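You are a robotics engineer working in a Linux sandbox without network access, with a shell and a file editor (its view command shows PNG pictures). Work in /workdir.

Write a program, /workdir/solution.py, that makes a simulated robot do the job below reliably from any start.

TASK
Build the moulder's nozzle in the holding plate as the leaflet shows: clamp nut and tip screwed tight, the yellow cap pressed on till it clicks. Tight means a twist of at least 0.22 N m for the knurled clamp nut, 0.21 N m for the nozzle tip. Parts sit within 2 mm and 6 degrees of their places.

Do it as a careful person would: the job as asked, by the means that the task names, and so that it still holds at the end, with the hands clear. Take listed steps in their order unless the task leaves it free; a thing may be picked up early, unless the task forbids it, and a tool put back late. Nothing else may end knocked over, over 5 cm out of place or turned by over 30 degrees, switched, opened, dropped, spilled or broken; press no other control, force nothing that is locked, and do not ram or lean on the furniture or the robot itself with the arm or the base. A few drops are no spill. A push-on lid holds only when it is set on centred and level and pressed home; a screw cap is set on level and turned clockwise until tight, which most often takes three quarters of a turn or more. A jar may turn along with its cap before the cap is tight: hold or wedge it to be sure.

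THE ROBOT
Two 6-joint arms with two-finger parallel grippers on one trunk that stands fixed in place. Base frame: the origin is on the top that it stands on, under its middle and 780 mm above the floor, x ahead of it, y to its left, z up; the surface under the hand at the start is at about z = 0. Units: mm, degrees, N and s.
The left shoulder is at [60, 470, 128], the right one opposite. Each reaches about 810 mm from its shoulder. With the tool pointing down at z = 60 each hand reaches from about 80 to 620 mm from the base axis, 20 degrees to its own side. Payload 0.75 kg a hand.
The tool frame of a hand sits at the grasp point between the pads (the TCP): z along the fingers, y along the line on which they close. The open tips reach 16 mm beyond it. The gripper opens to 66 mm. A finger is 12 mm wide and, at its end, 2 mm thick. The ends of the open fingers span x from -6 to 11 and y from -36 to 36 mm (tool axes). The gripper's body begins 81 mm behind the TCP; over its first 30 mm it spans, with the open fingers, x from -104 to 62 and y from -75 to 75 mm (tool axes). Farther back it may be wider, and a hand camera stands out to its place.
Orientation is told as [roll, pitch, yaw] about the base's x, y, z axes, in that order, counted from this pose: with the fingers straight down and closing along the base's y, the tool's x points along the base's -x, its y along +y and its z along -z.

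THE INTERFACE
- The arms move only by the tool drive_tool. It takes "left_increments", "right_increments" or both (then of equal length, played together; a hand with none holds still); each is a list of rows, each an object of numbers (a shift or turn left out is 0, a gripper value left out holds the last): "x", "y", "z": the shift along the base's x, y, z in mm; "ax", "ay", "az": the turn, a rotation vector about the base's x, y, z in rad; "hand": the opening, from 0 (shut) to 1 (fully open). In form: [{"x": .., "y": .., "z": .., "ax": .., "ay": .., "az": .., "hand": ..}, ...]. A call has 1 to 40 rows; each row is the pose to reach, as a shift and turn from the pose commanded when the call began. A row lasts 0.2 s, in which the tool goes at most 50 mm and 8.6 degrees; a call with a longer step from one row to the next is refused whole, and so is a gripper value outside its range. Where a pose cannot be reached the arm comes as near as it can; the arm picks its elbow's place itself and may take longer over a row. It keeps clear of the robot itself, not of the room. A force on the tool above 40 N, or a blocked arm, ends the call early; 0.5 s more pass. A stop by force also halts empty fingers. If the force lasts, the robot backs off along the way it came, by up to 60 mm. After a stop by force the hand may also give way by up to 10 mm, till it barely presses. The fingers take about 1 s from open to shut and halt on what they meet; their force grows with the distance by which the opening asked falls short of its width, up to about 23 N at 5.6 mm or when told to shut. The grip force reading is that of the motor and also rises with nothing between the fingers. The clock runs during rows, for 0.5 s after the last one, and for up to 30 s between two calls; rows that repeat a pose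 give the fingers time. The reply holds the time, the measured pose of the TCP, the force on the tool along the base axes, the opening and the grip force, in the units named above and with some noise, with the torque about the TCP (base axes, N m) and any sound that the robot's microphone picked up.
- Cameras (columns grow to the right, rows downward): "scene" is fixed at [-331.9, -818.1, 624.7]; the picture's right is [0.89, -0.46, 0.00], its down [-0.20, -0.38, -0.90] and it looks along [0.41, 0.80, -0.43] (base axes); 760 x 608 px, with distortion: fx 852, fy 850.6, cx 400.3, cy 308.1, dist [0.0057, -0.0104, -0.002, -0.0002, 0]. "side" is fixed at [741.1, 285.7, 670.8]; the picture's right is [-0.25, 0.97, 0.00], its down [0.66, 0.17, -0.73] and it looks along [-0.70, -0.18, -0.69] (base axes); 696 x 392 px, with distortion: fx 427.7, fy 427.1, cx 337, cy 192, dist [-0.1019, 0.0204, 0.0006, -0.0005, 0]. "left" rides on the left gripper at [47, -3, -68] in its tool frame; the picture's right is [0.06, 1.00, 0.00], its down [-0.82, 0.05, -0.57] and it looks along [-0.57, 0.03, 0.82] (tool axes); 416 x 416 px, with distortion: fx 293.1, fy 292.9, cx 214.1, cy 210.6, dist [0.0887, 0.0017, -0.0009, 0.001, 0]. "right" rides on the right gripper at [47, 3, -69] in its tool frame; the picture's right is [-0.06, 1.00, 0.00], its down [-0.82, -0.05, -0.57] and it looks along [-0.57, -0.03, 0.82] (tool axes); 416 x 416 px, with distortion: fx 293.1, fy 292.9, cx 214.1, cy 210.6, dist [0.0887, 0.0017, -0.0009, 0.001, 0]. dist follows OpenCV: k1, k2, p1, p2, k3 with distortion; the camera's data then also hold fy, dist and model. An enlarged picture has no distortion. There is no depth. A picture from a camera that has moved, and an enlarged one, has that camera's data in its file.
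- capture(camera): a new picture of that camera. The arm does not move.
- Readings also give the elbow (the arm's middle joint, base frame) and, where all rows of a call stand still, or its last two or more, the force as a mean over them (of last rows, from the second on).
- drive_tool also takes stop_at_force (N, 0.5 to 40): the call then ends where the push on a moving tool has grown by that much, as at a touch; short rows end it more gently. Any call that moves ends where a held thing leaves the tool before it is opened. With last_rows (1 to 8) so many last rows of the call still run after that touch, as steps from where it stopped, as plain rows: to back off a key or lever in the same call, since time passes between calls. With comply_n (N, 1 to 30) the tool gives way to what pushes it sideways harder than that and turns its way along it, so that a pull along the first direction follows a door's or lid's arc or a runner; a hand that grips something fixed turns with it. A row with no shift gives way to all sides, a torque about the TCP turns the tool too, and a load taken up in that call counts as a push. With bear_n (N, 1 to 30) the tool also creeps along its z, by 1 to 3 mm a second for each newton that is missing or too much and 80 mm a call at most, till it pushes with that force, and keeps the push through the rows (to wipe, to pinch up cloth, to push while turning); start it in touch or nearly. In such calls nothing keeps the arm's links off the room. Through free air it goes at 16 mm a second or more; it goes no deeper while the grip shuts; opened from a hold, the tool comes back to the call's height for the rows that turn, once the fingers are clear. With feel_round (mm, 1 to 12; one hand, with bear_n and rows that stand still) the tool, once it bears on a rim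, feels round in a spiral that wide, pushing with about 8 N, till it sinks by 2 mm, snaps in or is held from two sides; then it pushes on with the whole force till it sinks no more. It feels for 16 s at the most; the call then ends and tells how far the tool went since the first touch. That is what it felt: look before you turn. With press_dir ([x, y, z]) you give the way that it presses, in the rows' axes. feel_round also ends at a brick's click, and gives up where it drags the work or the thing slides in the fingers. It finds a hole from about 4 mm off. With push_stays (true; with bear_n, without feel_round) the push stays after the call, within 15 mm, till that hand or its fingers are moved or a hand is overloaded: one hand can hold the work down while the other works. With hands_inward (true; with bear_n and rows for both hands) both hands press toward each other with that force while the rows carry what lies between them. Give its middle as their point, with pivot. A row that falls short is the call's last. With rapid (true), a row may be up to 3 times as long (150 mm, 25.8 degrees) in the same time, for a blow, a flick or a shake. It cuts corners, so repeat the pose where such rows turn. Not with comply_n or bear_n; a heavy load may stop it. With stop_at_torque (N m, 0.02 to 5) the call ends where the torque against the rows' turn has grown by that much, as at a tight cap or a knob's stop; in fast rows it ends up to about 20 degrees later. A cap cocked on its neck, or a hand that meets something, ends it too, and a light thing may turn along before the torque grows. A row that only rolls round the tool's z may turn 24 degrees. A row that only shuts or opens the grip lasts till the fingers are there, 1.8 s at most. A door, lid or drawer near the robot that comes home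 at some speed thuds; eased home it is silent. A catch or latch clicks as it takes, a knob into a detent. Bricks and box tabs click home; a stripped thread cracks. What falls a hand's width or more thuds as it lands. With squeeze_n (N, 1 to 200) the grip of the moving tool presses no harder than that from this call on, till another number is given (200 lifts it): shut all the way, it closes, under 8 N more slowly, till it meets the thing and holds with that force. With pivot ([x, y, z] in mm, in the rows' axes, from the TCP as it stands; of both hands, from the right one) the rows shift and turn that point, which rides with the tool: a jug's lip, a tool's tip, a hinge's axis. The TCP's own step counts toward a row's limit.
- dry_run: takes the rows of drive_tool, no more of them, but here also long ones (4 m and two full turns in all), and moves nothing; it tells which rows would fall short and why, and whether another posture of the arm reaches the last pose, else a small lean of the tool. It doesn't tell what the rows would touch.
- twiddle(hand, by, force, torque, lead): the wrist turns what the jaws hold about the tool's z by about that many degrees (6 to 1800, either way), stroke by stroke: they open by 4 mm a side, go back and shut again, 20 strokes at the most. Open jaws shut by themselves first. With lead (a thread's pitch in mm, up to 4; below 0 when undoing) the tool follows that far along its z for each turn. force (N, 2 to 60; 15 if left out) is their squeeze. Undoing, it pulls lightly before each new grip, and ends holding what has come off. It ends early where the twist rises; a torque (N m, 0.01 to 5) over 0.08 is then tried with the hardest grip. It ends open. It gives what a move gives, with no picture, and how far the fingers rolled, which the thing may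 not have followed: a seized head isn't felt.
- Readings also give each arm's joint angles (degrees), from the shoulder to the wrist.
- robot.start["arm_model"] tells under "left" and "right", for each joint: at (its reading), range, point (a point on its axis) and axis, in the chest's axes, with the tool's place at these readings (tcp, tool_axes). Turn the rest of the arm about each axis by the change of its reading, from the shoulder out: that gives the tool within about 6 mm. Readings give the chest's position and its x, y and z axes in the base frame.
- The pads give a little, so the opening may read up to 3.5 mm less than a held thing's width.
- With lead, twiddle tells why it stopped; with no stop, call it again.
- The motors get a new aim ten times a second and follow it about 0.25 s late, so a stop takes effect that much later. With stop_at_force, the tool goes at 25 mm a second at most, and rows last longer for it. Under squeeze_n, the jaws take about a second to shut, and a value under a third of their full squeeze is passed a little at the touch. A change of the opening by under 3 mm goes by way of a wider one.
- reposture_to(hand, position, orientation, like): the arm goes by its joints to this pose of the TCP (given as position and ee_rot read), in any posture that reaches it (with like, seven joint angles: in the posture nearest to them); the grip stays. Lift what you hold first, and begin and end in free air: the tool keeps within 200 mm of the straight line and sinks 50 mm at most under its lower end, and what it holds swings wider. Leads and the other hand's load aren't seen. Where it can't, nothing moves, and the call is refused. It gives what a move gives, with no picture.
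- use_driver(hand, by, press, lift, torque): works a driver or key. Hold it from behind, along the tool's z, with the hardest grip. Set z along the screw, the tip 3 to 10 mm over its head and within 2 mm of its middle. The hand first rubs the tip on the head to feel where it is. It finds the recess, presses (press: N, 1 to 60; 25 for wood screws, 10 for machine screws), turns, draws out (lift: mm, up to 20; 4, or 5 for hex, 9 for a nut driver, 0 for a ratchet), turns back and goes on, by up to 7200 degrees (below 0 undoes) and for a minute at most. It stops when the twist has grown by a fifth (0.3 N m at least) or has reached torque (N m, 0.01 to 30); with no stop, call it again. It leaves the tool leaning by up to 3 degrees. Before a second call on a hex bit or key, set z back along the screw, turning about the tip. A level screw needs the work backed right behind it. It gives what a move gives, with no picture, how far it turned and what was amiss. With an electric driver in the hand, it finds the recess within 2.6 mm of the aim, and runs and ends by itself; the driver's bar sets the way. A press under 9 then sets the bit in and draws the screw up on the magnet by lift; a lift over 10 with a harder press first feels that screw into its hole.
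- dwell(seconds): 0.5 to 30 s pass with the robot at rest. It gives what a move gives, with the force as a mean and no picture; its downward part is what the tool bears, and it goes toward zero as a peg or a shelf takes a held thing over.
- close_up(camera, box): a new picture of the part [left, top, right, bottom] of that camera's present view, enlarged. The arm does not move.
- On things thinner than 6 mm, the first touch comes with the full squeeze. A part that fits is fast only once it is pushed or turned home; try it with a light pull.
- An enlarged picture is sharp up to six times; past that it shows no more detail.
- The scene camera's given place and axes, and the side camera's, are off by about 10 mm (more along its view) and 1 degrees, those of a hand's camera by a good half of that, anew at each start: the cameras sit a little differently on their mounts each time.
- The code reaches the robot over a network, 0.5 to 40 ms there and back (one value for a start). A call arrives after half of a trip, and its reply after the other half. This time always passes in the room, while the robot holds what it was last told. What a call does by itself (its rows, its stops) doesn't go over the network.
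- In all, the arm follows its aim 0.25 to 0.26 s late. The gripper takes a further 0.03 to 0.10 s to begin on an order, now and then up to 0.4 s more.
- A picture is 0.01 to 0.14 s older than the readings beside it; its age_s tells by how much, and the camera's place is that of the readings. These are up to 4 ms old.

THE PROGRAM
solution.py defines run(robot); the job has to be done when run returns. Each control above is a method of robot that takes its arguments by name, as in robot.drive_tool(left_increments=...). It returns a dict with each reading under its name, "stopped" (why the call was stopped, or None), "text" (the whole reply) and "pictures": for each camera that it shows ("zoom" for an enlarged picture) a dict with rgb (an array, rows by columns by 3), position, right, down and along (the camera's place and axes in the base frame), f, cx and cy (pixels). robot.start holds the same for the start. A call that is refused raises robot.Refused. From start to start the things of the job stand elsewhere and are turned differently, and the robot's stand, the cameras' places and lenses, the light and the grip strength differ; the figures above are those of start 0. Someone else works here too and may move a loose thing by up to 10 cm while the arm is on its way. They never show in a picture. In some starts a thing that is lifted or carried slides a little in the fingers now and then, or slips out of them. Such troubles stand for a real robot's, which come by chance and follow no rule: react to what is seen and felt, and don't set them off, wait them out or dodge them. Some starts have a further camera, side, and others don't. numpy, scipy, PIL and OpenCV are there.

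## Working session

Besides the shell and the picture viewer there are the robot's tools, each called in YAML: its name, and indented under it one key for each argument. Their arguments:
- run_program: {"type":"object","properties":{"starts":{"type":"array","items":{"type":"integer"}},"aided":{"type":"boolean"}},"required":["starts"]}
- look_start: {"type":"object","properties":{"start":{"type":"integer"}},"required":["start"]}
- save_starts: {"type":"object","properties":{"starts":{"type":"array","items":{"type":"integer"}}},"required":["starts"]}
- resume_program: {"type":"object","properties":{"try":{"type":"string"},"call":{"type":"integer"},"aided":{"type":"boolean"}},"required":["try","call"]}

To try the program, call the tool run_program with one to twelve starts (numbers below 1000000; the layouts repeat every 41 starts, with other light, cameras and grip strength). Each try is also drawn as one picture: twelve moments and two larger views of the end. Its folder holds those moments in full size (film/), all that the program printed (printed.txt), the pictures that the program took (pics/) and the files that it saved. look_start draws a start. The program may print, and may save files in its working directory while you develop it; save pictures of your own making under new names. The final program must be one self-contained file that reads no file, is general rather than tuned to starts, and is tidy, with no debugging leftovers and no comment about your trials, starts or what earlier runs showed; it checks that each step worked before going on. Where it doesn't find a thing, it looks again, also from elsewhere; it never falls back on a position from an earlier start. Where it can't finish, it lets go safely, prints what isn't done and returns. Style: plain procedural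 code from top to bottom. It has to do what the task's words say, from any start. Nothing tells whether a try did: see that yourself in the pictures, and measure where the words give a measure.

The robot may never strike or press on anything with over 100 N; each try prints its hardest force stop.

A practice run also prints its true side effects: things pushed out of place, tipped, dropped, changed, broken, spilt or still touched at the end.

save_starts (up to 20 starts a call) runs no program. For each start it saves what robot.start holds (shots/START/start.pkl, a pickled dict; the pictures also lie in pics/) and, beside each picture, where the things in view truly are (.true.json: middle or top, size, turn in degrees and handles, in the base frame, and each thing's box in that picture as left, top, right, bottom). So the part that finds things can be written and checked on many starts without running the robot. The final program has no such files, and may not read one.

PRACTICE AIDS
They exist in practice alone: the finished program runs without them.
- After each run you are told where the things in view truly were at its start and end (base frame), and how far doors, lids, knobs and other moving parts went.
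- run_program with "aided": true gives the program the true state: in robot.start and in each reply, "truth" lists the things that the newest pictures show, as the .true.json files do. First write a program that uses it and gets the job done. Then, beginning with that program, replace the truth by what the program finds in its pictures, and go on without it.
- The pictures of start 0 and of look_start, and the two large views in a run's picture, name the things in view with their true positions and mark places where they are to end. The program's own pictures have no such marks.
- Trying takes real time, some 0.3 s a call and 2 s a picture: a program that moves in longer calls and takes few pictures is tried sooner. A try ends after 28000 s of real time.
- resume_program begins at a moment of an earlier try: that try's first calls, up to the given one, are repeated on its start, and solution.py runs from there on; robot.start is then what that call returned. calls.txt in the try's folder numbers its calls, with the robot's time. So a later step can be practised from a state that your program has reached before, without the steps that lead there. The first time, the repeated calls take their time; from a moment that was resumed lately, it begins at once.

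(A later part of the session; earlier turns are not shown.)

```bash
cd /workdir; cat src/60_planning*
```

```text
# ---------------------------------------------------------------- choosing grips and places

PAD = np.array([3.5, 0.0, 12.0])
APPROACH = 36.0
HOVER = 20.0
POCKET_FLOOR = 20.0
POCKET_PLAY = 3.0 * DEG  # tightening turns the body, and the rings with it, by this much
IN_LINE = POCKET_PLAY / 2  # the terminals' spin before that


def new_step(kind, mouth, seat, lead_in):
    """A part's foot enters at mouth and comes to rest at seat, both above the body's foot. Past lead_in it can't catch."""
    return SimpleNamespace(kind=kind, mouth=mouth, seat=seat, lead_in=lead_in)


STEPS = [new_step(BODY, 12, 0, 7), new_step(FILTER, 128, 40, 4.5),
         *(new_step(ELEMENT, 128, 56 + 17.3 * k, 5) for k in range(4)),
         new_step(INSULATOR, 128, 18, 42), new_step(BAND, 128, 27, 42), new_step(BAND, 128, 47, 42),
         new_step(SENSOR, 128, 67, 42), new_step(BAND, 128, 76, 42), new_step(NUT, 128, 102, 22),
         new_step(SEAL, 128, 110, 9), new_step(TIP, 128, 124, 1.5), new_step(CAP, 154, 145.5, 4.5)]


def grip_width(kind):
    return 28.0 if kind is BODY else 2 * kind.radius


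def seat_pose(job, height, spin=0.0):
    """The pose of a part on the nozzle's axis. At no spin its terminal points away from the robot."""
    return job.nozzle[0] + Z * height, job.nozzle[1] @ turn(Z * spin)


def way_to_mount(job, arm, load, step):
    """The spin at which a hand can best mount its load, and how far it can lead it in; None if it can't."""
    def hand(spin, depth):
        return chain(seat_pose(job, step.mouth - depth, spin), inverse(load.pose))

    spins = {BODY.name: evenly(6), BAND.name: [IN_LINE], SENSOR.name: [IN_LINE]}.get(load.kind.name, evenly(18))
    costs = [strain(arm, hand(spin, -HOVER), hand(spin, step.lead_in)) + 0.2 * abs(readings_for(arm, hand(spin, 0))[3::2]).sum()
             for spin in spins]
    depths = np.linspace(step.lead_in + 2.5, min(step.mouth - step.seat, 2.5 * step.lead_in + 7), 12)
    for cost, spin in sorted(zip(costs, spins))[:5]:
        if cost < np.inf:
            way = [readings_for(arm, hand(spin, depth)) for depth in (-HOVER, 0, *depths)]
            free = np.minimum(*clearances(job, arm, way, grip_width(load.kind) + 4, standing(job, job.wanted))) > -0.3
            if free[:3].all():
                return SimpleNamespace(cost=cost, spin=spin, depth=depths[np.cumprod(free).sum() - 3])
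    return None


def free_spots(job, kind):
    """Level places with room around them that both arms reach well, the best first."""
    spots = grid(np.arange(100, 340, 12), np.arange(-130, 130, 12), (0,))
    spots[:, 2] = ground(job, spots)
    rims = spots[:, None] + around(kind.radius + 8, 0, evenly(12))
    level = np.all(ground(job, rims) == spots[:, 2:], 1)
    others = standing(job, job.wanted)
    room = gaps(others, rims + 5 * Z).min(1) + 0.3 * gaps(others, spots[:, None] + around(70, 60, evenly(12))).min(1)
    return spots[np.argsort(0.08 * length(spots - [170, 10, 0]) + CHANCE.normal(0, 1, len(spots)) - room - 100 * level)]


def way_to_set_down(job, arm, load):
    """Where a hand can stand its load up or, failing that, lay it down so that it can be stood up next time."""
    kind, others, options = load.kind, standing(job, job.wanted), []
    for rank, spot in enumerate(free_spots(job, kind)[:40:8]):
        for yaw, lean in product(evenly(12), (0, 90) if kind is BODY else (0, 9, 18, 90, 102)):
            back = -load.pose[1][2] * [1, 1, 0] + 1e-3 * X
            axes = turn(Z * yaw) @ turn(unit(np.cross(back, Z)) * lean * DEG)
            place = spot - axes @ kind.middle
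            pose = place + Z * (spot[2] - lowest(kind, (place, axes))), axes
            hand = chain(pose, inverse(load.pose))
            awkward = 4 + abs(axes[1, 2]) + axes[0, 2] if lean > 45 else lean / 12
            options.append((strain(arm, hand, shifted(hand, APPROACH * Z)) + awkward + 0.2 * rank, pose, hand))
    for cost, pose, hand in sorted((option for option in options if option[0] < np.inf), key=lambda option: option[0]):
        way = [readings_for(arm, shifted(hand, shift)) for shift in (0, HOVER * Z, -APPROACH * hand[1][:, 2])]
        beside, below = clearances(job, arm, way, grip_width(kind) + 14, others, load)
        if beside.min() > 6 and below.min() > -1:
            return SimpleNamespace(cost=cost, pose=pose, hand=hand)
    return None


def possible_grips(job, thing):
    """The ways in which either hand can get at a thing, the easiest first."""
    kind, grips = thing.kind, []
    slope = np.sin(tilt(thing.pose))
    ends = [thing.pose, upended(thing)] if kind.name not in ONE_WAY_UP and slope > 0.7 else [thing.pose]
    spins = evenly(6) + np.pi / 2 if kind is TIP else evenly(24)
    for end, (rank, height), spin, lean in product(ends, enumerate(kind.grips), spins, np.arange(-180, 180, 9) * DEG):
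        axes = hand_axes(spin + (heading(end[1][2]) if slope > 0.1 and kind is not TIP else 0), lean)
        local = Z * height - axes @ PAD, axes
        pose = chain(end, local)
        terminal = axes[1] if kind.name in TERMINALS else X
        if -pose[1][2, 2] > 0.55 and abs(pose[1][2, 1]) < 0.4 and abs(terminal[1]) < 0.75:
            for arm in job.arms:
                cost = strain(arm, pose, shifted(pose, -APPROACH * pose[1][:, 2])) + 2.5 * abs(lean) + 0.3 * rank
                cost += abs(pose[1][2, 1]) + 0.6 * length(terminal - X) + (0.1 * abs(height - 58) * slope if kind is BODY else 0)
                if cost < np.inf:
                    cost += 0.015 * effort(arm.q, readings_for(arm, pose)) + CHANCE.uniform(0, 0.01 + 0.3 * job.setbacks)
                    grips.append(SimpleNamespace(arm=arm, pose=pose, load=new_thing(kind, inverse(local)), cost=cost,
                                                 sort=(arm.side, rank, lean, spin if kind.period else 0), room=-9))
    for arm, extra in product(job.arms, (18, 12, 7)):
        own = [grip for grip in grips if grip.arm is arm and grip.room < extra / 2]
        if own:
            way = [readings_for(arm, shifted(grip.pose, -back * grip.pose[1][:, 2])) for grip in own for back in (0, 16, APPROACH)]
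            beside, below = (gap.reshape(-1, 3).min(1) for gap in clearances(job, arm, way, grip_width(kind) + extra, standing(job)))
            for grip, room in zip(own, np.where(below > -0.7, np.minimum(beside, extra / 2), -9)):
                if room > grip.room:
                    grip.room, grip.opening = room, grip_width(kind) + extra
    for grip in grips:
        grip.cost += np.interp(grip.room, (-3, 0, 2, 5, 9), (20, 9, 3, 0.6, 0))
        grip.cost += sum(max(0, 2 - length(place - grip.pose[0]) / 20 - 2 * np.linalg.norm(axes - grip.pose[1]))
                         for place, axes in job.failed_grips)
    return sorted((grip for grip in grips if grip.room > -3), key=lambda grip: grip.cost)


def choose_grip(job, thing, step):
    """The best grip from which a thing can be mounted, or else be set down in a better way."""
    grips = possible_grips(job, thing)
    best, least = None, np.inf
    for onward, detour in ((lambda grip: way_to_mount(job, grip.arm, grip.load, step), 0),
                           (lambda grip: way_to_set_down(job, grip.arm, grip.load), 3)):
        tried = set()
        for grip in grips:
            if grip.sort not in tried and grip.cost + detour < least and len(tried) < (10 if detour else 120):
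                tried.add(grip.sort)
                way = onward(grip)
                if way and grip.cost + way.cost + detour < least:
                    best, least = grip, grip.cost + way.cost + detour
                    best.way = way
    return best
```

```bash
cd /workdir; cat src/70_handling*
```

```text
# ---------------------------------------------------------------- handling the parts


def load_pose(arm):
    return chain(tool_pose(arm), arm.holds.pose)


def on_nozzle(job, point):
    return length((point - job.nozzle[0])[:2]) < 25


def clicked(job):
    return "snap" in job.heard or "click" in job.heard


def see_load(job, arm):
    """Settle from a picture how the load sits in the fingers; it may have slid or swung about the pads."""
    kind = arm.holds.kind
    view = close_view(job, arm, to_world(load_pose(arm), kind.middle), kind.size + 12)
    least = 0.42
    for k, angle in enumerate(np.array([0, 0, 10, -10, 22, -22, 36, -36, 52, -52, 70, -70]) * DEG):
        pose = chain(view.tool, chain((PAD - turn(Y * angle) @ PAD, turn(Y * angle)), arm.holds.pose))
        if k:
            pose, _ = fit(kind, pose, [view], (4, 1.5, 4, 4, 7, 12), view.tool[1], tolerance=0.5, rounds=8)
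        pose, share = fit(kind, pose, [view], (1.5, 1, 1.5, 2, 4, 6), view.tool[1], tolerance=0.12)
        if k == 0 or share > best[0] + 0.03:
            best = share, pose
        if best[0] > least - 0.01 * k:
            break
    DBG(view, [new_thing(kind, best[1])], f"load {best[0]:.2f} k{k}", chain(inverse(view.tool), best[1])[0] - arm.holds.pose[0], turn_between(arm.holds.pose[1], chain(inverse(view.tool), best[1])[1]) / DEG, arm.opening)
    if best[0] < 0.2:
        raise Setback("it can't be made out in the fingers")
    seen = new_thing(kind, best[1])
    if kind.name in TERMINALS:
        find_terminal(seen, [view])
        DBG(view, [seen], "terminal", turn_between(best[1][1], seen.pose[1])[2] / DEG)
    arm.holds.pose = chain(inverse(view.tool), seen.pose)


def pick_up(job, thing, grip):
    arm, kind, back = grip.arm, thing.kind, -grip.pose[1][:, 2]
    set_fingers(job, arm, grip.opening)
    reach(job, arm, shifted(grip.pose, APPROACH * back))
    view = close_view(job, arm, middle_of(thing), kind.size + 14)
    expected = chain(grip.pose, grip.load.pose)
    spread = (2.5, 2.5, 0.5, 0, 0, 4 * (kind.period > 0)) if tilt(expected) < DEG else (1.5, 1.5, 0.7, 0.7, 0.7, 1)
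    pose, share = fit(kind, expected, [view], spread, others=standing(job, thing))
    farther = fit(kind, pose, [view], (0.8, 0.8, 4, 0, 0, 0), swing(Z, pose[0] - view.pose[0]), standing(job, thing))
    if farther[1] > share + 0.05:
        pose, share = farther
    DBG(view, [new_thing(kind, pose)], f"pick {share:.2f}", pose[0] - expected[0], others=standing(job, thing))
    thing.pose, hand = pose, chain(pose, inverse(grip.load.pose))
    if share < max(0.4 - 0.04 * job.setbacks, 0.28):
        forget(job, thing)
        raise Lost("it isn't where it was seen")
    if kind.name in TERMINALS and find_terminal(thing, [view], standing(job, thing)) and abs(thing.pose[1][:, 1] @ hand[1][:, 1]) > 0.8:
        raise Setback("its terminal is in a finger's way")
    glide(job, arm, hand, 6)
    settle(job, arm, hand, 12 * back, (1.3, 1.5), tries=4)
    DBG("grip miss", to_local(hand, tool_pose(arm)[0]))
    if length(tool_pose(arm)[0] - hand[0]) < 4:
        set_fingers(job, arm, 0, squeeze_n=200)
    if not -5 < arm.opening - grip_width(kind) < 3:
        DBG("opening", arm.opening)
        job.failed_grips.append(hand)
        set_fingers(job, arm, grip.opening)
        glide(job, arm, shifted(hand, APPROACH * back))
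        raise Setback("the fingers didn't get hold of it")
    place, axes = chain(inverse(tool_pose(arm)), thing.pose)
    arm.holds = new_thing(kind, (place * [1, 0, 1], swing(axes[:, 2], axes[:, 2] * [1, 0, 1]) @ axes))
    forget(job, thing)
    glide(job, arm, shifted(hand, 30 * (pose[1][:, 2] if on_nozzle(job, pose[0]) else unit(back + Z))), 8)
    see_load(job, arm)


def let_go(job, arm):
    """Open the fingers. Returns the thing as it was left."""
    thing = new_thing(arm.holds.kind, load_pose(arm))
    job.last_seen, arm.holds = middle_of(thing), None
    set_fingers(job, arm, grip_width(thing.kind) + 14)
    return thing


def set_down(job, arm):
    way = way_to_set_down(job, arm, arm.holds)
    if not way:
        raise Setback("there is no place to set it down")
    DBG("set down", way.pose[0], tilt(way.pose) / DEG)
    reach(job, arm, shifted(way.hand, HOVER * Z))
    see_load(job, arm)
    hand = chain(way.pose, inverse(arm.holds.pose))
    glide(job, arm, shifted(hand, 8 * Z), 5)
    glide(job, arm, hand, 2.5, touching=True)
    press_down(job, arm, 2)
    job.loose.append(let_go(job, arm))
    job.loose[-1].share = 1.0
    back_off(job, arm, shifted(hand, -APPROACH * hand[1][:, 2]))


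def move_nozzle(job, move):
    job.nozzle = chain(move, job.nozzle)
    for part in job.built:
        part.pose = chain(move, part.pose)


def follow_plate(job, views, *spans):
    """Correct the nozzle's place and turn from views of the holding plate, which may have moved by about so many mm."""
    plate = job.built[0]
    pose, share = max((fit(PLATE, plate.pose, views, (span, span, 0.7, 0, 0, 2 + span / 2), others=job.built[1:], tolerance=0.3)
                       for span in spans), key=lambda entry: entry[1])
    DBG("plate", share, pose[0] - plate.pose[0], turn_between(plate.pose[1], pose[1])[2] / DEG)
    if share > 0.4:
        move_nozzle(job, chain(pose, inverse(plate.pose)))


def sight_nozzle(job, views, point, *hiding):
    """Correct the nozzle's place from views of its parts near a point. Tells whether they show it there."""
    marks = [part for part in job.built if part.kind.radius > 10 and gaps([part], point[None])[0] < 38]
    shift = 0 * Z
    for scatter, tolerance, count in (2.6, 0.9, 1500), (1.2, 0.4, 700), (0.5, 0.2, 400), (0.25, 0.15, 300):
        shifts = np.r_[[0 * Z, shift], shift + CHANCE.normal(0, scatter, (count, 3))]
        shares = np.array([edge_shares(HOOPS.get(part.kind.name, part.kind), part.pose[0] + shifts,
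                                       np.array([part.pose[1]] * len(shifts)), views, [*standing(job, part), *hiding], tolerance)
                           for part in marks])
        best = np.argmax(shares.sum(0) - 0.005 * (job.nozzle[0][2] + shifts[:, 2] - POCKET_FLOOR) ** 2)
        shift = shifts[best]
    found = shares[:, best].max() > 0.3
    move_nozzle(job, (shift * found, np.eye(3)))
    DBG(views[-1], marks, f"nozzle {views[0].arm.side[0]} {shares[:, best].round(1)}", shift, job.nozzle[0][2] - 20, others=[*standing(job), *hiding])
    return found


def find_plate(job):
    """Make sure that the empty holding plate is where it was seen, or else find it anew."""
    for _ in range(4):
        if not job.built:
            plate = locate(job, PLATE)
            forget(job, plate)
            job.built.append(plate)
            job.nozzle = plate.pose[0] + POCKET_FLOOR * Z, plate.pose[1] @ turn(Z * np.pi * (plate.pose[1][0, 1] < 0))
        point = seat_pose(job, 8)[0]
        arm = look_at(job, point, Z, 150, job.fixed + job.loose)
        if not arm or sight_nozzle(job, [close_view(job, arm, point, 40)], point):
            return
        search_near(job, job.built.pop().pose[0])
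    raise Stuck("the holding plate can't be found")


def mount(job, arm, step, way):
    """Lead the load down the nozzle's axis until it is well on, and let it go."""
    def hand(depth):
        return chain(seat_pose(job, step.mouth - depth, way.spin), inverse(load.pose))

    load = arm.holds
    reach(job, arm, hand(-HOVER))
    for _ in range(3):
        see_load(job, arm)
        point = seat_pose(job, step.mouth - 12)[0]
        if not sight_nozzle(job, [close_view(job, arm, point, 40)], point, new_thing(load.kind, load_pose(arm))):
            for view in look_around(job, [job.nozzle[0]] * 2):
                follow_plate(job, [view], 4, 12, 35)
            raise Setback("the nozzle isn't where it was")
        if strain(arm, hand(-HOVER / 2), hand(way.depth)) > 1:
            raise Setback("it has turned too far in the fingers")
        width = arm.opening
        follow(job, [(arm, straight_way(arm, tool_pose(arm), hand(-14), 4) + straight_way(arm, hand(-14), hand(-4), 4))])
        settle(job, arm, hand(-4), 10 * Z, point=load.pose[0], tries=5)
        DBG("settled", load_pose(arm)[0] - seat_pose(job, step.mouth)[0], tilt(load_pose(arm)) / DEG)
        glide(job, arm, hand(way.depth), 3 if way.depth < 30 else 5, touching=True)
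        DBG("down", way.depth, load_pose(arm)[0] - seat_pose(job, step.mouth)[0], tilt(load_pose(arm)) / DEG)
        if way.depth < 30:
            press_down(job, arm, 3)
        depth = (seat_pose(job, step.mouth)[0] - load_pose(arm)[0])[2]
        DBG("depth", depth, arm.opening - width, job.heard)
        for force in (10, 16, 22):
            if load.kind is CAP and depth > step.lead_in and not clicked(job):
                press_down(job, arm, force, 10)
                DBG("pressed", force, job.heard, (seat_pose(job, step.mouth)[0] - load_pose(arm)[0])[2])
        if depth > step.lead_in or arm.opening < width - 3:
            let_go(job, arm)
        back_off(job, arm, hand(-HOVER))
        if not arm.holds:
            return
    raise Setback("it doesn't go on")


def height_of(job, part):
    return part.pose[0][2] - job.nozzle[0][2]


def spin_of(job, part):
    return turn_between(job.nozzle[1], part.pose[1])[2]


def seen_seated(job, part, view):
    """Whether a view shows a part at its place on the nozzle, and no higher; if so, its spin is taken from the view."""
    kind, inside = part.kind, part.kind.name in INSIDE
    spins = np.arange(0, 60, 12) * DEG if kind is TIP else [0, 0]
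    spread = 0.7, 0.7, 1 if inside else 2.2, 0.5, 0.5, 5 * (kind.period > 0)
    seen = new_thing(kind, max((fit(kind, (part.pose[0], part.pose[1] @ turn(Z * spin)), [view], spread, others=standing(job),
                                    crowd=200, rounds=10) for spin in spins), key=lambda entry: entry[1])[0])
    off = seen.pose[0] - part.pose[0]
    DBG(view, [seen], f"seat {likeness(job, seen, [view], 0.2):.2f}", off, spin_of(job, seen) / DEG, others=standing(job))
    if likeness(job, seen, [view], 0.2) < (0.2 if inside else 0.26) or length(off[:2]) > 2.5 or off[2] > (5 if inside else 2.8):
        return False
    part.pose = part.pose[0], seat_pose(job, 0, spin_of(job, seen))[1]
    return True


def is_seated(job, kind, seat):
    """Look whether a part sits on the nozzle at its height, and if so count it as built."""
    inside = kind.name in INSIDE
    point = seat_pose(job, seat + kind.height * (1.0 if inside else 0.4))[0]
    for angle in (1.0, -1.0, 3.0):
        part = new_thing(kind, seat_pose(job, seat))
        side = Z if inside else Z + turn(Z * angle) @ job.nozzle[1][:, 1]
        job.loose.append(part)
        arm = look_at(job, point, side, 225 - seat if inside else 110 + 1.3 * kind.size, job.built[:2] * inside + job.fixed, 6.0)
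        forget(job, part)
        if arm:
            view = close_view(job, arm, point, kind.size + 20)
            sight_nozzle(job, [view], seat_pose(job, 128 if inside else seat)[0], part)
            part.pose = seat_pose(job, seat)
            if seen_seated(job, part, view):
                job.built.append(part)
                return True
    return False


def look_for_caught(job, step):
    """Look for a part that has caught on the nozzle or sits askew, and count it as loose."""
    thing = new_thing(step.kind, seat_pose(job, step.mouth - 5))
    job.loose.append(thing)
    views = close_views(job, thing, [Z + 0.8 * Y, Z - 0.8 * Y], 35)
    forget(job, thing)
    if not views:
        return
    options = [new_thing(step.kind, seat_pose(job, height)) for height in np.arange(step.mouth, step.seat - 1, -9)[:6]]
    for option in options:
        option.pose, _ = fit(step.kind, option.pose, views, (4, 4, 3, 6, 6, 0), others=standing(job), tolerance=0.5, rounds=6)
        option.share = make_out(job, option, views, 0.25)
    best = max(options, key=lambda option: option.share)
    DBG(views[0], [best], f"caught {best.share:.2f}", best.pose[0] - job.nozzle[0], tilt(best.pose) / DEG)
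    if best.share > LIKELY:
        best.share = 1.0
        job.loose.append(best)


def fit_part(job, step):
    """Fetch a part and put it on the nozzle, by way of standing it up where it can't go on as it is held."""
    job.setbacks = 0
    for _ in range(14):
        arm = next((arm for arm in job.arms if arm.holds), None)
        try:
            if not arm:
                if step.kind is BODY:
                    find_plate(job)
                job.wanted = locate(job, step.kind)
                job.last_seen, grip = middle_of(job.wanted), choose_grip(job, job.wanted, step)
                DBG("WANT", step.kind.name, job.wanted.pose[0], tilt(job.wanted.pose) / DEG, job.wanted.share)
                if not grip:
                    raise Setback("no hand can get at it")
                DBG("grip", grip.arm.side, "lean", 180 - tilt(grip.load.pose) / DEG, grip.load.pose[1][0, 2], "room", grip.room, grip.cost, grip.way.cost)
                arm = grip.arm
                pick_up(job, job.wanted, grip)
            way = way_to_mount(job, arm, arm.holds, step) if job.setbacks % 3 < 2 else None
            if not way:
                set_down(job, arm)
                job.setbacks += job.setbacks % 3 == 2
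                continue
            mount(job, arm, step, way)
        except Setback as setback:
            job.setbacks += 1
            print(f"{step.kind.name}: {setback}")
            DBG("SETBACK", setback)
            if isinstance(setback, Lost) and not on_nozzle(job, job.last_seen):
                search_near(job, job.last_seen)
        if arm and not arm.holds and on_nozzle(job, job.last_seen):
            if is_seated(job, step.kind, step.seat):
                return
            if step.kind is CAP and clicked(job):
                job.built.append(new_thing(CAP, seat_pose(job, step.seat)))
                return
            job.setbacks += 1
            look_for_caught(job, step)
    raise Stuck(f"the {step.kind.name} can't be put in its place")
```

```bash
cd /workdir; cat src/80_fastening*; cat src/55_looking*
```

```text
# ---------------------------------------------------------------- screwing, lining up and pressing

THREAD_PITCH, THREAD_LENGTH = 1.5, 6.0
STROKE = 240 * DEG
TIGHT = 0.42  # N m as read, which includes the wrist's friction


def hand_on_axis(job, height, yaw):
    """The pose of an upright hand on the nozzle's axis, its fingertips at a height above the body's foot."""
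    return seat_pose(job, height + FINGER_REACH)[0], hand_axes(yaw)


def come_down(job, arm, height, yaw, opening):
    """Open a hand, centre it over the nozzle by two views from opposite sides, and lower its fingertips to a height."""
    place, axes = over_nozzle(job, arm, hand_on_axis(job, height, yaw))
    aside = -np.sign(readings_for(arm, (place, axes))[5]) * 150 * DEG
    point = seat_pose(job, 116)[0]
    set_fingers(job, arm, opening)
    reach(job, arm, (place, axes @ turn(Z * aside)))
    views = [close_view(job, arm, point, 40)]
    roll(job, arm, -aside, rapid=True)
    roll(job, arm, 0)
    sight_nozzle(job, views + [close_view(job, arm, point, 40)], point)
    glide(job, arm, hand_on_axis(job, height, yaw), 6)
    settle(job, arm, hand_on_axis(job, height, yaw), 10 * Z, (1.0, 1.8), tries=4)
    DBG("came down", tool_pose(arm)[0] - hand_on_axis(job, height, yaw)[0])


def over_nozzle(job, arm, pose):
    """The pose raised until the fingers are clear of the rings, or as far as the arm reaches."""
    lifts = np.linspace(max(25, job.nozzle[0][2] + 150 - pose[0][2]), 0, 12)
    return shifted(pose, Z * next((lift for lift in lifts if joint_room(arm, shifted(pose, lift * Z)) > 0), 0))


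def nearest_arm(job):
    return min(job.arms, key=lambda arm: length(arm.shoulder - job.nozzle[0]))


def screw_down(job, step):
    """Run the last part down its thread, stroke by stroke, and tighten it. Tells whether it got tight."""
    arm, part = nearest_arm(job), job.built[-1]
    flats = heading(part.pose[1][:, 1]) + evenly(6)
    yaw = min(flats, key=lambda yaw: abs(readings_for(arm, hand_on_axis(job, step.seat, yaw))[5] + 130 * DEG))
    opening, sunk, tips = grip_width(part.kind) + 20, step.seat - height_of(job, part), step.seat + 2.0
    come_down(job, arm, tips - 0.6 * sunk, yaw, opening)
    for _ in range(12):
        set_fingers(job, arm, 0, lean=0.7, squeeze_n=10)
        DBG("stroke", arm.opening, tool_pose(arm)[0] - hand_on_axis(job, step.seat - sunk, yaw)[0])
        start = arm.aim[5]
        free = roll(job, arm, STROKE, THREAD_PITCH * STROKE / (2 * np.pi), stop_at_torque=0.13) and arm.twist < 0.16
        held = arm.opening > grip_width(part.kind) - 4
        sunk = min(THREAD_LENGTH, sunk + THREAD_PITCH * (arm.q[5] - start) / (2 * np.pi))
        DBG(" rolled", free, (arm.q[5] - start) / DEG, arm.twist, arm.opening, tool_pose(arm)[0] - hand_on_axis(job, step.seat - sunk, yaw)[0])
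        tight = held and not free and tighten(job, arm)
        part.pose = seat_pose(job, step.seat - sunk)[0], turn(Z * (start - arm.q[5])) @ part.pose[1]
        set_fingers(job, arm, opening, lean=1.0, squeeze_n=200)
        if tight:
            break
        too_low = (hand_on_axis(job, step.seat - THREAD_LENGTH, 0)[0] - tool_pose(arm)[0])[2]
        DBG(" low", too_low)
        if too_low > 1:
            glide(job, arm, shifted(tool_pose(arm), (too_low + 3) * Z), 4)
        if not held:
            tips = max(tips - 1.5, step.seat - 2.5)
        roll(job, arm, -np.floor((arm.aim[5] + 160 * DEG) / (60 * DEG)) * 60 * DEG, rapid=True)
        pose = hand_on_axis(job, tips - 0.6 * sunk, heading(-tool_pose(arm)[1][:, 0]))
        settle(job, arm, pose, 10 * Z, (1.5, 2.0), tries=4)
    back_off(job, arm, over_nozzle(job, arm, tool_pose(arm)))
    return tight


def tighten(job, arm):
    """Turn on in small steps with the hardest grip. Tells whether the twist rose far enough."""
    set_fingers(job, arm, 0, squeeze_n=200)
    twists = [0.0]
    while min(twists[-2:]) < TIGHT and arm.aim[5] < JOINT_HIGH[5] and max(twists[-4:]) > 0.02 * min(len(twists) - 3, 8):
        roll(job, arm, (3 if twists[-1] < TIGHT else 1) * DEG)
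        twists.append(arm.twist)
    DBG(" twists", twists)
    roll(job, arm, arm.q[5] - arm.aim[5])
    return min(twists[-2:]) >= TIGHT


def screw_tight(job, step):
    """Screw the last part down until it is tight; one whose thread doesn't take is set on anew."""
    for attempt in range(4):
        tight = screw_down(job, step)
        part = job.built.pop()
        turned_enough = height_of(job, part) < step.seat - 0.8 * THREAD_LENGTH
        down = is_seated(job, step.kind, step.seat - THREAD_LENGTH)
        if not down and not tight and (turned_enough or attempt):
            look_for_caught(job, step)
            fit_part(job, step)
        elif not down:
            job.built.append(part)
        if tight and (down or turned_enough):
            return
    raise Stuck(f"the {step.kind.name} doesn't screw tight")


def slacken(job, step):
    """Undo the clamp nut by a third of a turn."""
    arm, opening = nearest_arm(job), FULL_OPENING
    yaw = min(evenly(12), key=lambda yaw: abs(readings_for(arm, hand_on_axis(job, step.seat, yaw))[5] - 60 * DEG))
    come_down(job, arm, step.seat - THREAD_LENGTH + 4.5, yaw, opening)
    set_fingers(job, arm, 0, squeeze_n=200)
    roll(job, arm, -120 * DEG)
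    set_fingers(job, arm, opening)
    back_off(job, arm, over_nozzle(job, arm, tool_pose(arm)))


def rings_of(job):
    return [part for part in job.built if part.kind.name in TERMINALS]


def terminal_spins(job):
    """Look at the rings' terminals, from more sides if need be. Tells the spin of each."""
    unseen = rings_of(job)
    for angle in (0, 0.7, 2.1, -2.1):
        point = np.mean([middle_of(part) for part in unseen], 0)
        arm = look_at(job, point, Z + turn(Z * angle) @ job.nozzle[1][:, 1], 140, job.fixed)
        if arm:
            views = [close_view(job, arm, point, 50)]
            follow_plate(job, views, 2)
            sight_nozzle(job, views, point)
            unseen = [part for part in unseen if not find_terminal(part, views, standing(job, part))]
            DBG(views[0], rings_of(job), "spins", np.array([spin_of(job, part) for part in rings_of(job)]) / DEG, len(unseen), others=job.built)
        if not unseen:
            break
    return np.array([spin_of(job, part) for part in rings_of(job)])


def push_terminal(job, part, angle):
    """Turn a ring by an angle: the fingers stand loosely around it, and one pushes its terminal along while the camera watches."""
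    opening, way, goal = 49.0, np.sign(angle), spin_of(job, part) + angle
    (_, _, low), (half_width, _, high) = part.kind.pieces[1].box
    tips = max(low - 1, high - 8)
    height = height_of(job, part) + tips
    options = []
    for arm, finger in product(job.arms, (0, 1)):
        edge = finger_points(opening, np.array([high - tips]))[finger, 2 * ((way > 0) != finger)] @ DOWN
        touch = heading(part.pose[1][:, 1]) - way * np.arcsin(half_width / length(edge[:2])) - heading(edge)
        yaws = np.linspace(touch - way * 22 * DEG, touch + angle + way * 12 * DEG, 12)
        cost = strain(arm, *(hand_on_axis(job, height, yaw) for yaw in yaws)) + 0.02 * edge[0]
        options.append((cost + length(arm.shoulder - job.nozzle[0]) / 500, arm, yaws[0]))
    _, arm, yaw = min(options, key=lambda option: option[0])
    come_down(job, arm, height, yaw, opening + 14)
    set_fingers(job, arm, opening, lean=0.7)
    roll(job, arm, -angle - way * 15 * DEG)
    gained = max(abs(angle) - 7 * DEG, 0)
    for _ in range(9):
        part.pose = part.pose[0], turn(Z * way * gained) @ part.pose[1]
        point = middle_of(part)
        views = [close_view(job, arm, point, 42)]
        sight_nozzle(job, views, point)
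        find_terminal(part, views, standing(job, part))
        rest = way * wrap(goal - spin_of(job, part))
        DBG(views[0], [part], f"push {find_terminal(new_thing(part.kind, part.pose), views, standing(job, part))} rest {rest / DEG:.1f}", arm.twist, tool_pose(arm)[0] - hand_on_axis(job, height, yaw)[0], others=standing(job, part))
        if rest < 0.8 * DEG or abs(arm.aim[5]) > JOINT_HIGH[5] or abs(arm.twist) > 0.2:
            break
        gained = min(rest + 0.4 * DEG, 5 * DEG) / 2
        roll(job, arm, -2 * way * gained)
    roll(job, arm, way * 15 * DEG)
    set_fingers(job, arm, opening + 14)
    back_off(job, arm, over_nozzle(job, arm, tool_pose(arm)))


def line_up(job, least, most):
    """Bring the terminals of the loose rings in line with the lowest, and that to a spin within bounds."""
    for attempt in range(6):
        spins = terminal_spins(job)
        offs = spins - np.clip(spins[0], least, most)
        astray = np.flatnonzero(abs(offs) > (2.2 + 0.15 * attempt) * DEG)
        if not len(astray):
            return
        push_terminal(job, rings_of(job)[astray[0]], np.clip(-offs[astray[0]], -120 * DEG, 120 * DEG))


def clamp_rings(job, step):
    """Screw the clamp nut tight with the terminals along the plate's short axis. They are turned only while it is slack."""
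    screw_tight(job, step)
    for attempt in range(3):
        offs = terminal_spins(job) - (IN_LINE - POCKET_PLAY)
        if abs(offs).max() < 3.9 * DEG:
            return
        if attempt < 2:
            slacken(job, step)
            leeway = POCKET_PLAY * (abs(offs[0]) < 2.5 * DEG)
            line_up(job, IN_LINE - leeway, IN_LINE + leeway)
            screw_tight(job, step)
    print("The terminals aren't quite in line.")


def press_cap(job):
    """Press on the cap with the shut fingertips until it clicks."""
    top = to_world(job.built[-1].pose, Z * CAP.height)
    options = []
    for arm, yaw, lean in product(job.arms, evenly(12), np.arange(-30, 31, 10) * DEG):
        axes = hand_axes(yaw, lean)
        pose = top + 5 * Z - axes @ [PAD[0], 0, FINGER_REACH], axes
        options.append((strain(arm, pose, shifted(pose, HOVER * Z)) + 2 * abs(lean) + 0.02 * effort(arm.q, readings_for(arm, pose)), arm, pose))
    _, arm, pose = min(options, key=lambda option: option[0])
    for force in (12, 18, 24, 30):
        set_fingers(job, arm, 0)
        reach(job, arm, shifted(pose, HOVER * Z))
        glide(job, arm, pose, 5)
        settle(job, arm, pose, 10 * Z, (1.0, 2.5), tries=4)
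        press_down(job, arm, force, 16)
        DBG("pressed", force, job.heard, tool_pose(arm)[0] - pose[0])
        back_off(job, arm, shifted(pose, HOVER * Z))
        if clicked(job):
            return
    raise Stuck("the cap doesn't click")


# ---------------------------------------------------------------- the job


def get_ready(job):
    """Calibrate the arms, and find the bench and the things on it."""
    views = []
    for _ in range(3):
        views = views[-20:] + survey(job)
        if calibrate(job, views) and find_bench(job, views):
            break
        for arm in job.arms:
            arm.errors = np.zeros(6)
    else:
        raise Stuck("the bench can't be made out")
    views += look_around(job, to_world(job.mats.pose, grid((245,), (-290, -240, -190, -130), (20,))))
    take_stock(job, views)
    DBG(*[f"\n   {t.kind.name} {t.share:.2f} {middle_of(t).round()} {tilt(t.pose) / DEG:.0f}" for t in job.loose + job.doubtful if t.share < .3 or tilt(t.pose) > .1], len(job.loose))


def build(job, step):
    job.heard = ""
    fit_part(job, step)
    if step.kind.name in TERMINALS:
        line_up(job, IN_LINE, IN_LINE)
    if step.kind is NUT:
        clamp_rings(job, step)
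    if step.kind is TIP:
        screw_tight(job, step)
    if step.kind is CAP and not clicked(job):
        press_cap(job)


def withdraw(job):
    """Put down what is still held, and take both hands away from the work."""
    for arm in job.arms:
        try:
            if arm.holds:
                set_down(job, arm)
            if job.built and not park(job, arm):
                back_off(job, arm, shifted(tool_pose(arm), 50 * Z))
        except (Setback, job.robot.Refused) as trouble:
            print(f"the {arm.side} hand isn't clear: {trouble}")


def new_job(robot):
    job = SimpleNamespace(robot=robot, arms=[new_arm(robot.start, side) for side in ("left", "right")], heard="", fixed=[],
                          built=[], loose=[], doubtful=[], wanted=None, setbacks=0, failed_grips=[], last_seen=None)
    take_readings(job, robot.start)
    for arm in job.arms:
        arm.aim = arm.q
    return job


def run(robot):
    job, steps = new_job(robot), list(STEPS)
    try:
        get_ready(job)
        while steps:
            DBG(job, steps[0].kind.name)
            build(job, steps[0])
            steps.pop(0)
        print("The nozzle is built.")
    except (Setback, Stuck, robot.Refused) as trouble:
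        print(f"Stopped: {trouble}. Not done: " + ", ".join(step.kind.name for step in steps))
        DBG(traceback.format_exc())
    withdraw(job)


# ---------------------------------------------------------------- looking

# Places of the hands, with their yaw and pitch in degrees, from which they see the whole bench.
SURVEY = {
    "left": [(300, 230, 220, 0, 25), (150, 300, 220, 0, 30), (130, 150, 220, 0, 30), (170, 40, 200, 0, 25),
             (320, 90, 200, 0, 20), (340, 400, 220, -20, 25), (290, 470, 200, -70, 0), (310, 330, 200, -125, 0),
             (330, 260, 200, -180, 0), (230, 400, 190, -130, 0)],
    "right": [(300, -60, 195, 0, 20), (150, 0, 200, 0, 25), (130, -150, 220, 0, 30), (170, -300, 220, 0, 30),
              (330, -310, 220, 0, 25), (340, -170, 220, 20, 25), (290, -200, 190, 70, 0), (310, -150, 200, 125, 0),
              (300, -120, 200, 180, 0), (230, -40, 190, 130, 0)],
}
PATIENCE = 3600.0  # seconds of working and thinking


def survey(job):
    views = []
    for stops in zip(*(SURVEY[arm.side] for arm in job.arms)):
        poses = [(np.array(stop[:3], float), hand_axes(stop[3] * DEG, stop[4] * DEG)) for stop in stops]
        follow(job, [(arm, joint_way(arm, arm.q, readings_for(arm, pose))) for arm, pose in zip(job.arms, poses)])
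        views += [wide_view(job, arm) for arm in job.arms]
    return views


def look_at(job, point, side, distance, others, radius=8.0, arms=()):
    """Bring a camera to where it sees a point, from near a given side. Returns its arm, or None."""
    if job.reply["t"] + time.process_time() > PATIENCE:
        raise Stuck("it is taking too long")
    options, failures = [], 0
    for arm, k in product(arms or job.arms, range(500)):
        direction = unit(unit(side) + CHANCE.normal(0, k / 900, 3))
        eye = point + direction * (distance + CHANCE.uniform(0, 110))
        axes = hand_axes(CHANCE.uniform(0, 2 * np.pi))
        axes = swing(axes @ arm.mount[1] @ [0, CHANCE.uniform(-0.35, 0.05), 1], -direction) @ axes
        pose = eye - axes @ arm.mount[0], axes
        cost = strain(arm, pose) + 4 * angle_between(direction, side) + length(eye - point) / 100
        if cost < np.inf and axes[2, 2] < -0.4:
            options.append((cost + 0.06 * effort(arm.q, readings_for(arm, pose)), arm, pose, eye))
    for _, arm, pose, eye in sorted(options, key=lambda option: option[0]):
        line = np.linspace(point + 20 * unit(eye - point), eye, 25)
        if failures < 5 and np.all(gaps(others, line) > np.linspace(radius, 0, 25)) and \
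                min(clearances(job, arm, [readings_for(arm, pose)], FULL_OPENING, standing(job))) > 18:
            if go(job, arm, pose):
                if arm.opening < FULL_OPENING - 5 and not arm.holds:
                    set_fingers(job, arm, FULL_OPENING)
                return arm
            failures += 1
    DBG("NO VIEW", point, failures)
    return None


def close_views(job, thing, sides, margin=10.0):
    """Enlarged views of a thing, all by the same camera so that they agree."""
    views, point = [], middle_of(thing)
    for side in sides:
        arm = look_at(job, point, side, 110 + 1.3 * thing.kind.size, standing(job, thing), 4.0, [view.arm for view in views[:1]])
        if arm:
            views.append(close_view(job, arm, point, thing.kind.size + margin))
    return views


def look_around(job, points):
    """Wide views of points from high enough to pass over things that aren't known yet."""
    views, known = [], job.fixed
    job.fixed = known + [new_thing(UNKNOWN, (0 * Z, np.eye(3)))]
    for point in points:
        arm = look_at(job, point, Z - 0.2 * X + CHANCE.normal(0, 0.2, 3), 230, known, 0.0)
        if arm:
            views.append(wide_view(job, arm))
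    job.fixed = known
    return views


def inspect(job, thing):
    """Look closely at a loose thing from two sides and settle its pose. Tells how well it matches."""
    axis = thing.pose[1][:, 2]
    side = 1.2 * unit(axis * [1, 1, 0]) if abs(axis[2]) < 0.6 and thing.kind is not BODY else 0.5 * Y
    views = close_views(job, thing, [Z + side, Z - side])
    thing.share = make_out(job, thing, views, 0.25) if views else 0
    DBG("inspect", thing.kind.name, thing.share, middle_of(thing), tilt(thing.pose) / DEG)
    return thing.share


def forget(job, thing):
    job.loose = [other for other in job.loose if other is not thing]
    job.doubtful = [other for other in job.doubtful if other is not thing]


def take_stock(job, views):
    """Strike off the things that the views show to be gone, and look in them for those that are missing."""
    for thing in job.loose:
        seeing = best_views(views, middle_of(thing), standing(job, thing))
        if len(seeing) > 1 and make_out(job, thing, seeing, 0.5) < POSSIBLE:
            forget(job, thing)
    job.doubtful = []
    for kind in KINDS:
        missing = max(sum(step.kind is kind for step in STEPS), 1) - sum(thing.kind is kind for thing in job.built + job.loose)
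        if missing > 0:
            found = spot(job, kind, views, missing)
            job.loose, job.doubtful = job.loose + found[:missing], job.doubtful + found[missing:]


def put_upright(job, thing):
    """Take a thing that seems nearly upright to stand squarely on the bench."""
    if tilt(thing.pose) < min(10, 150 / thing.kind.size + 2) * DEG:
        place, axes = turned_to(thing, swing(thing.pose[1][:, 2], Z) @ thing.pose[1])
        above = place[2] - ground(job, place)
        thing.pose = place - Z * above * (above < 4), axes


def search_near(job, point):
    take_stock(job, look_around(job, point * [1, 1, 0] + around(60, 10, evenly(4))))


def search_all_over(job):
    sweep = [(x, y * way, 10) for x, way in ((220, 1), (80, -1), (-90, 1)) for y in range(-300, 301, 120)]
    take_stock(job, look_around(job, to_world(job.mats.pose, sweep + CHANCE.uniform(-30, 30, 3) * [1, 1, 0])))


def locate(job, kind):
    """A loose thing of a kind. Where one has gone, look around that place; if none is known, look all over the bench."""
    for search in range(6):
        gone = None
        for thing in sorted((thing for thing in job.loose + job.doubtful if thing.kind is kind),
                            key=lambda thing: tilt(thing.pose) / 4 - thing.share + CHANCE.uniform(0, 0.1 * job.setbacks)):
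            likely, place = thing.share > (SURE if kind is ELEMENT else LIKELY), middle_of(thing)
            forget(job, thing)
            job.loose.append(thing)
            if (likely and tilt(thing.pose) < 10 * DEG and not job.setbacks) or \
                    inspect(job, thing) > (0.43 if kind is ELEMENT else SURE) - 0.02 * search:
                put_upright(job, thing)
                return thing
            forget(job, thing)
            if likely:
                gone = place
                break
        if gone is None:
            search_all_over(job)
        else:
            search_near(job, gone)
    raise Stuck(f"the {kind.name} can't be found")
```

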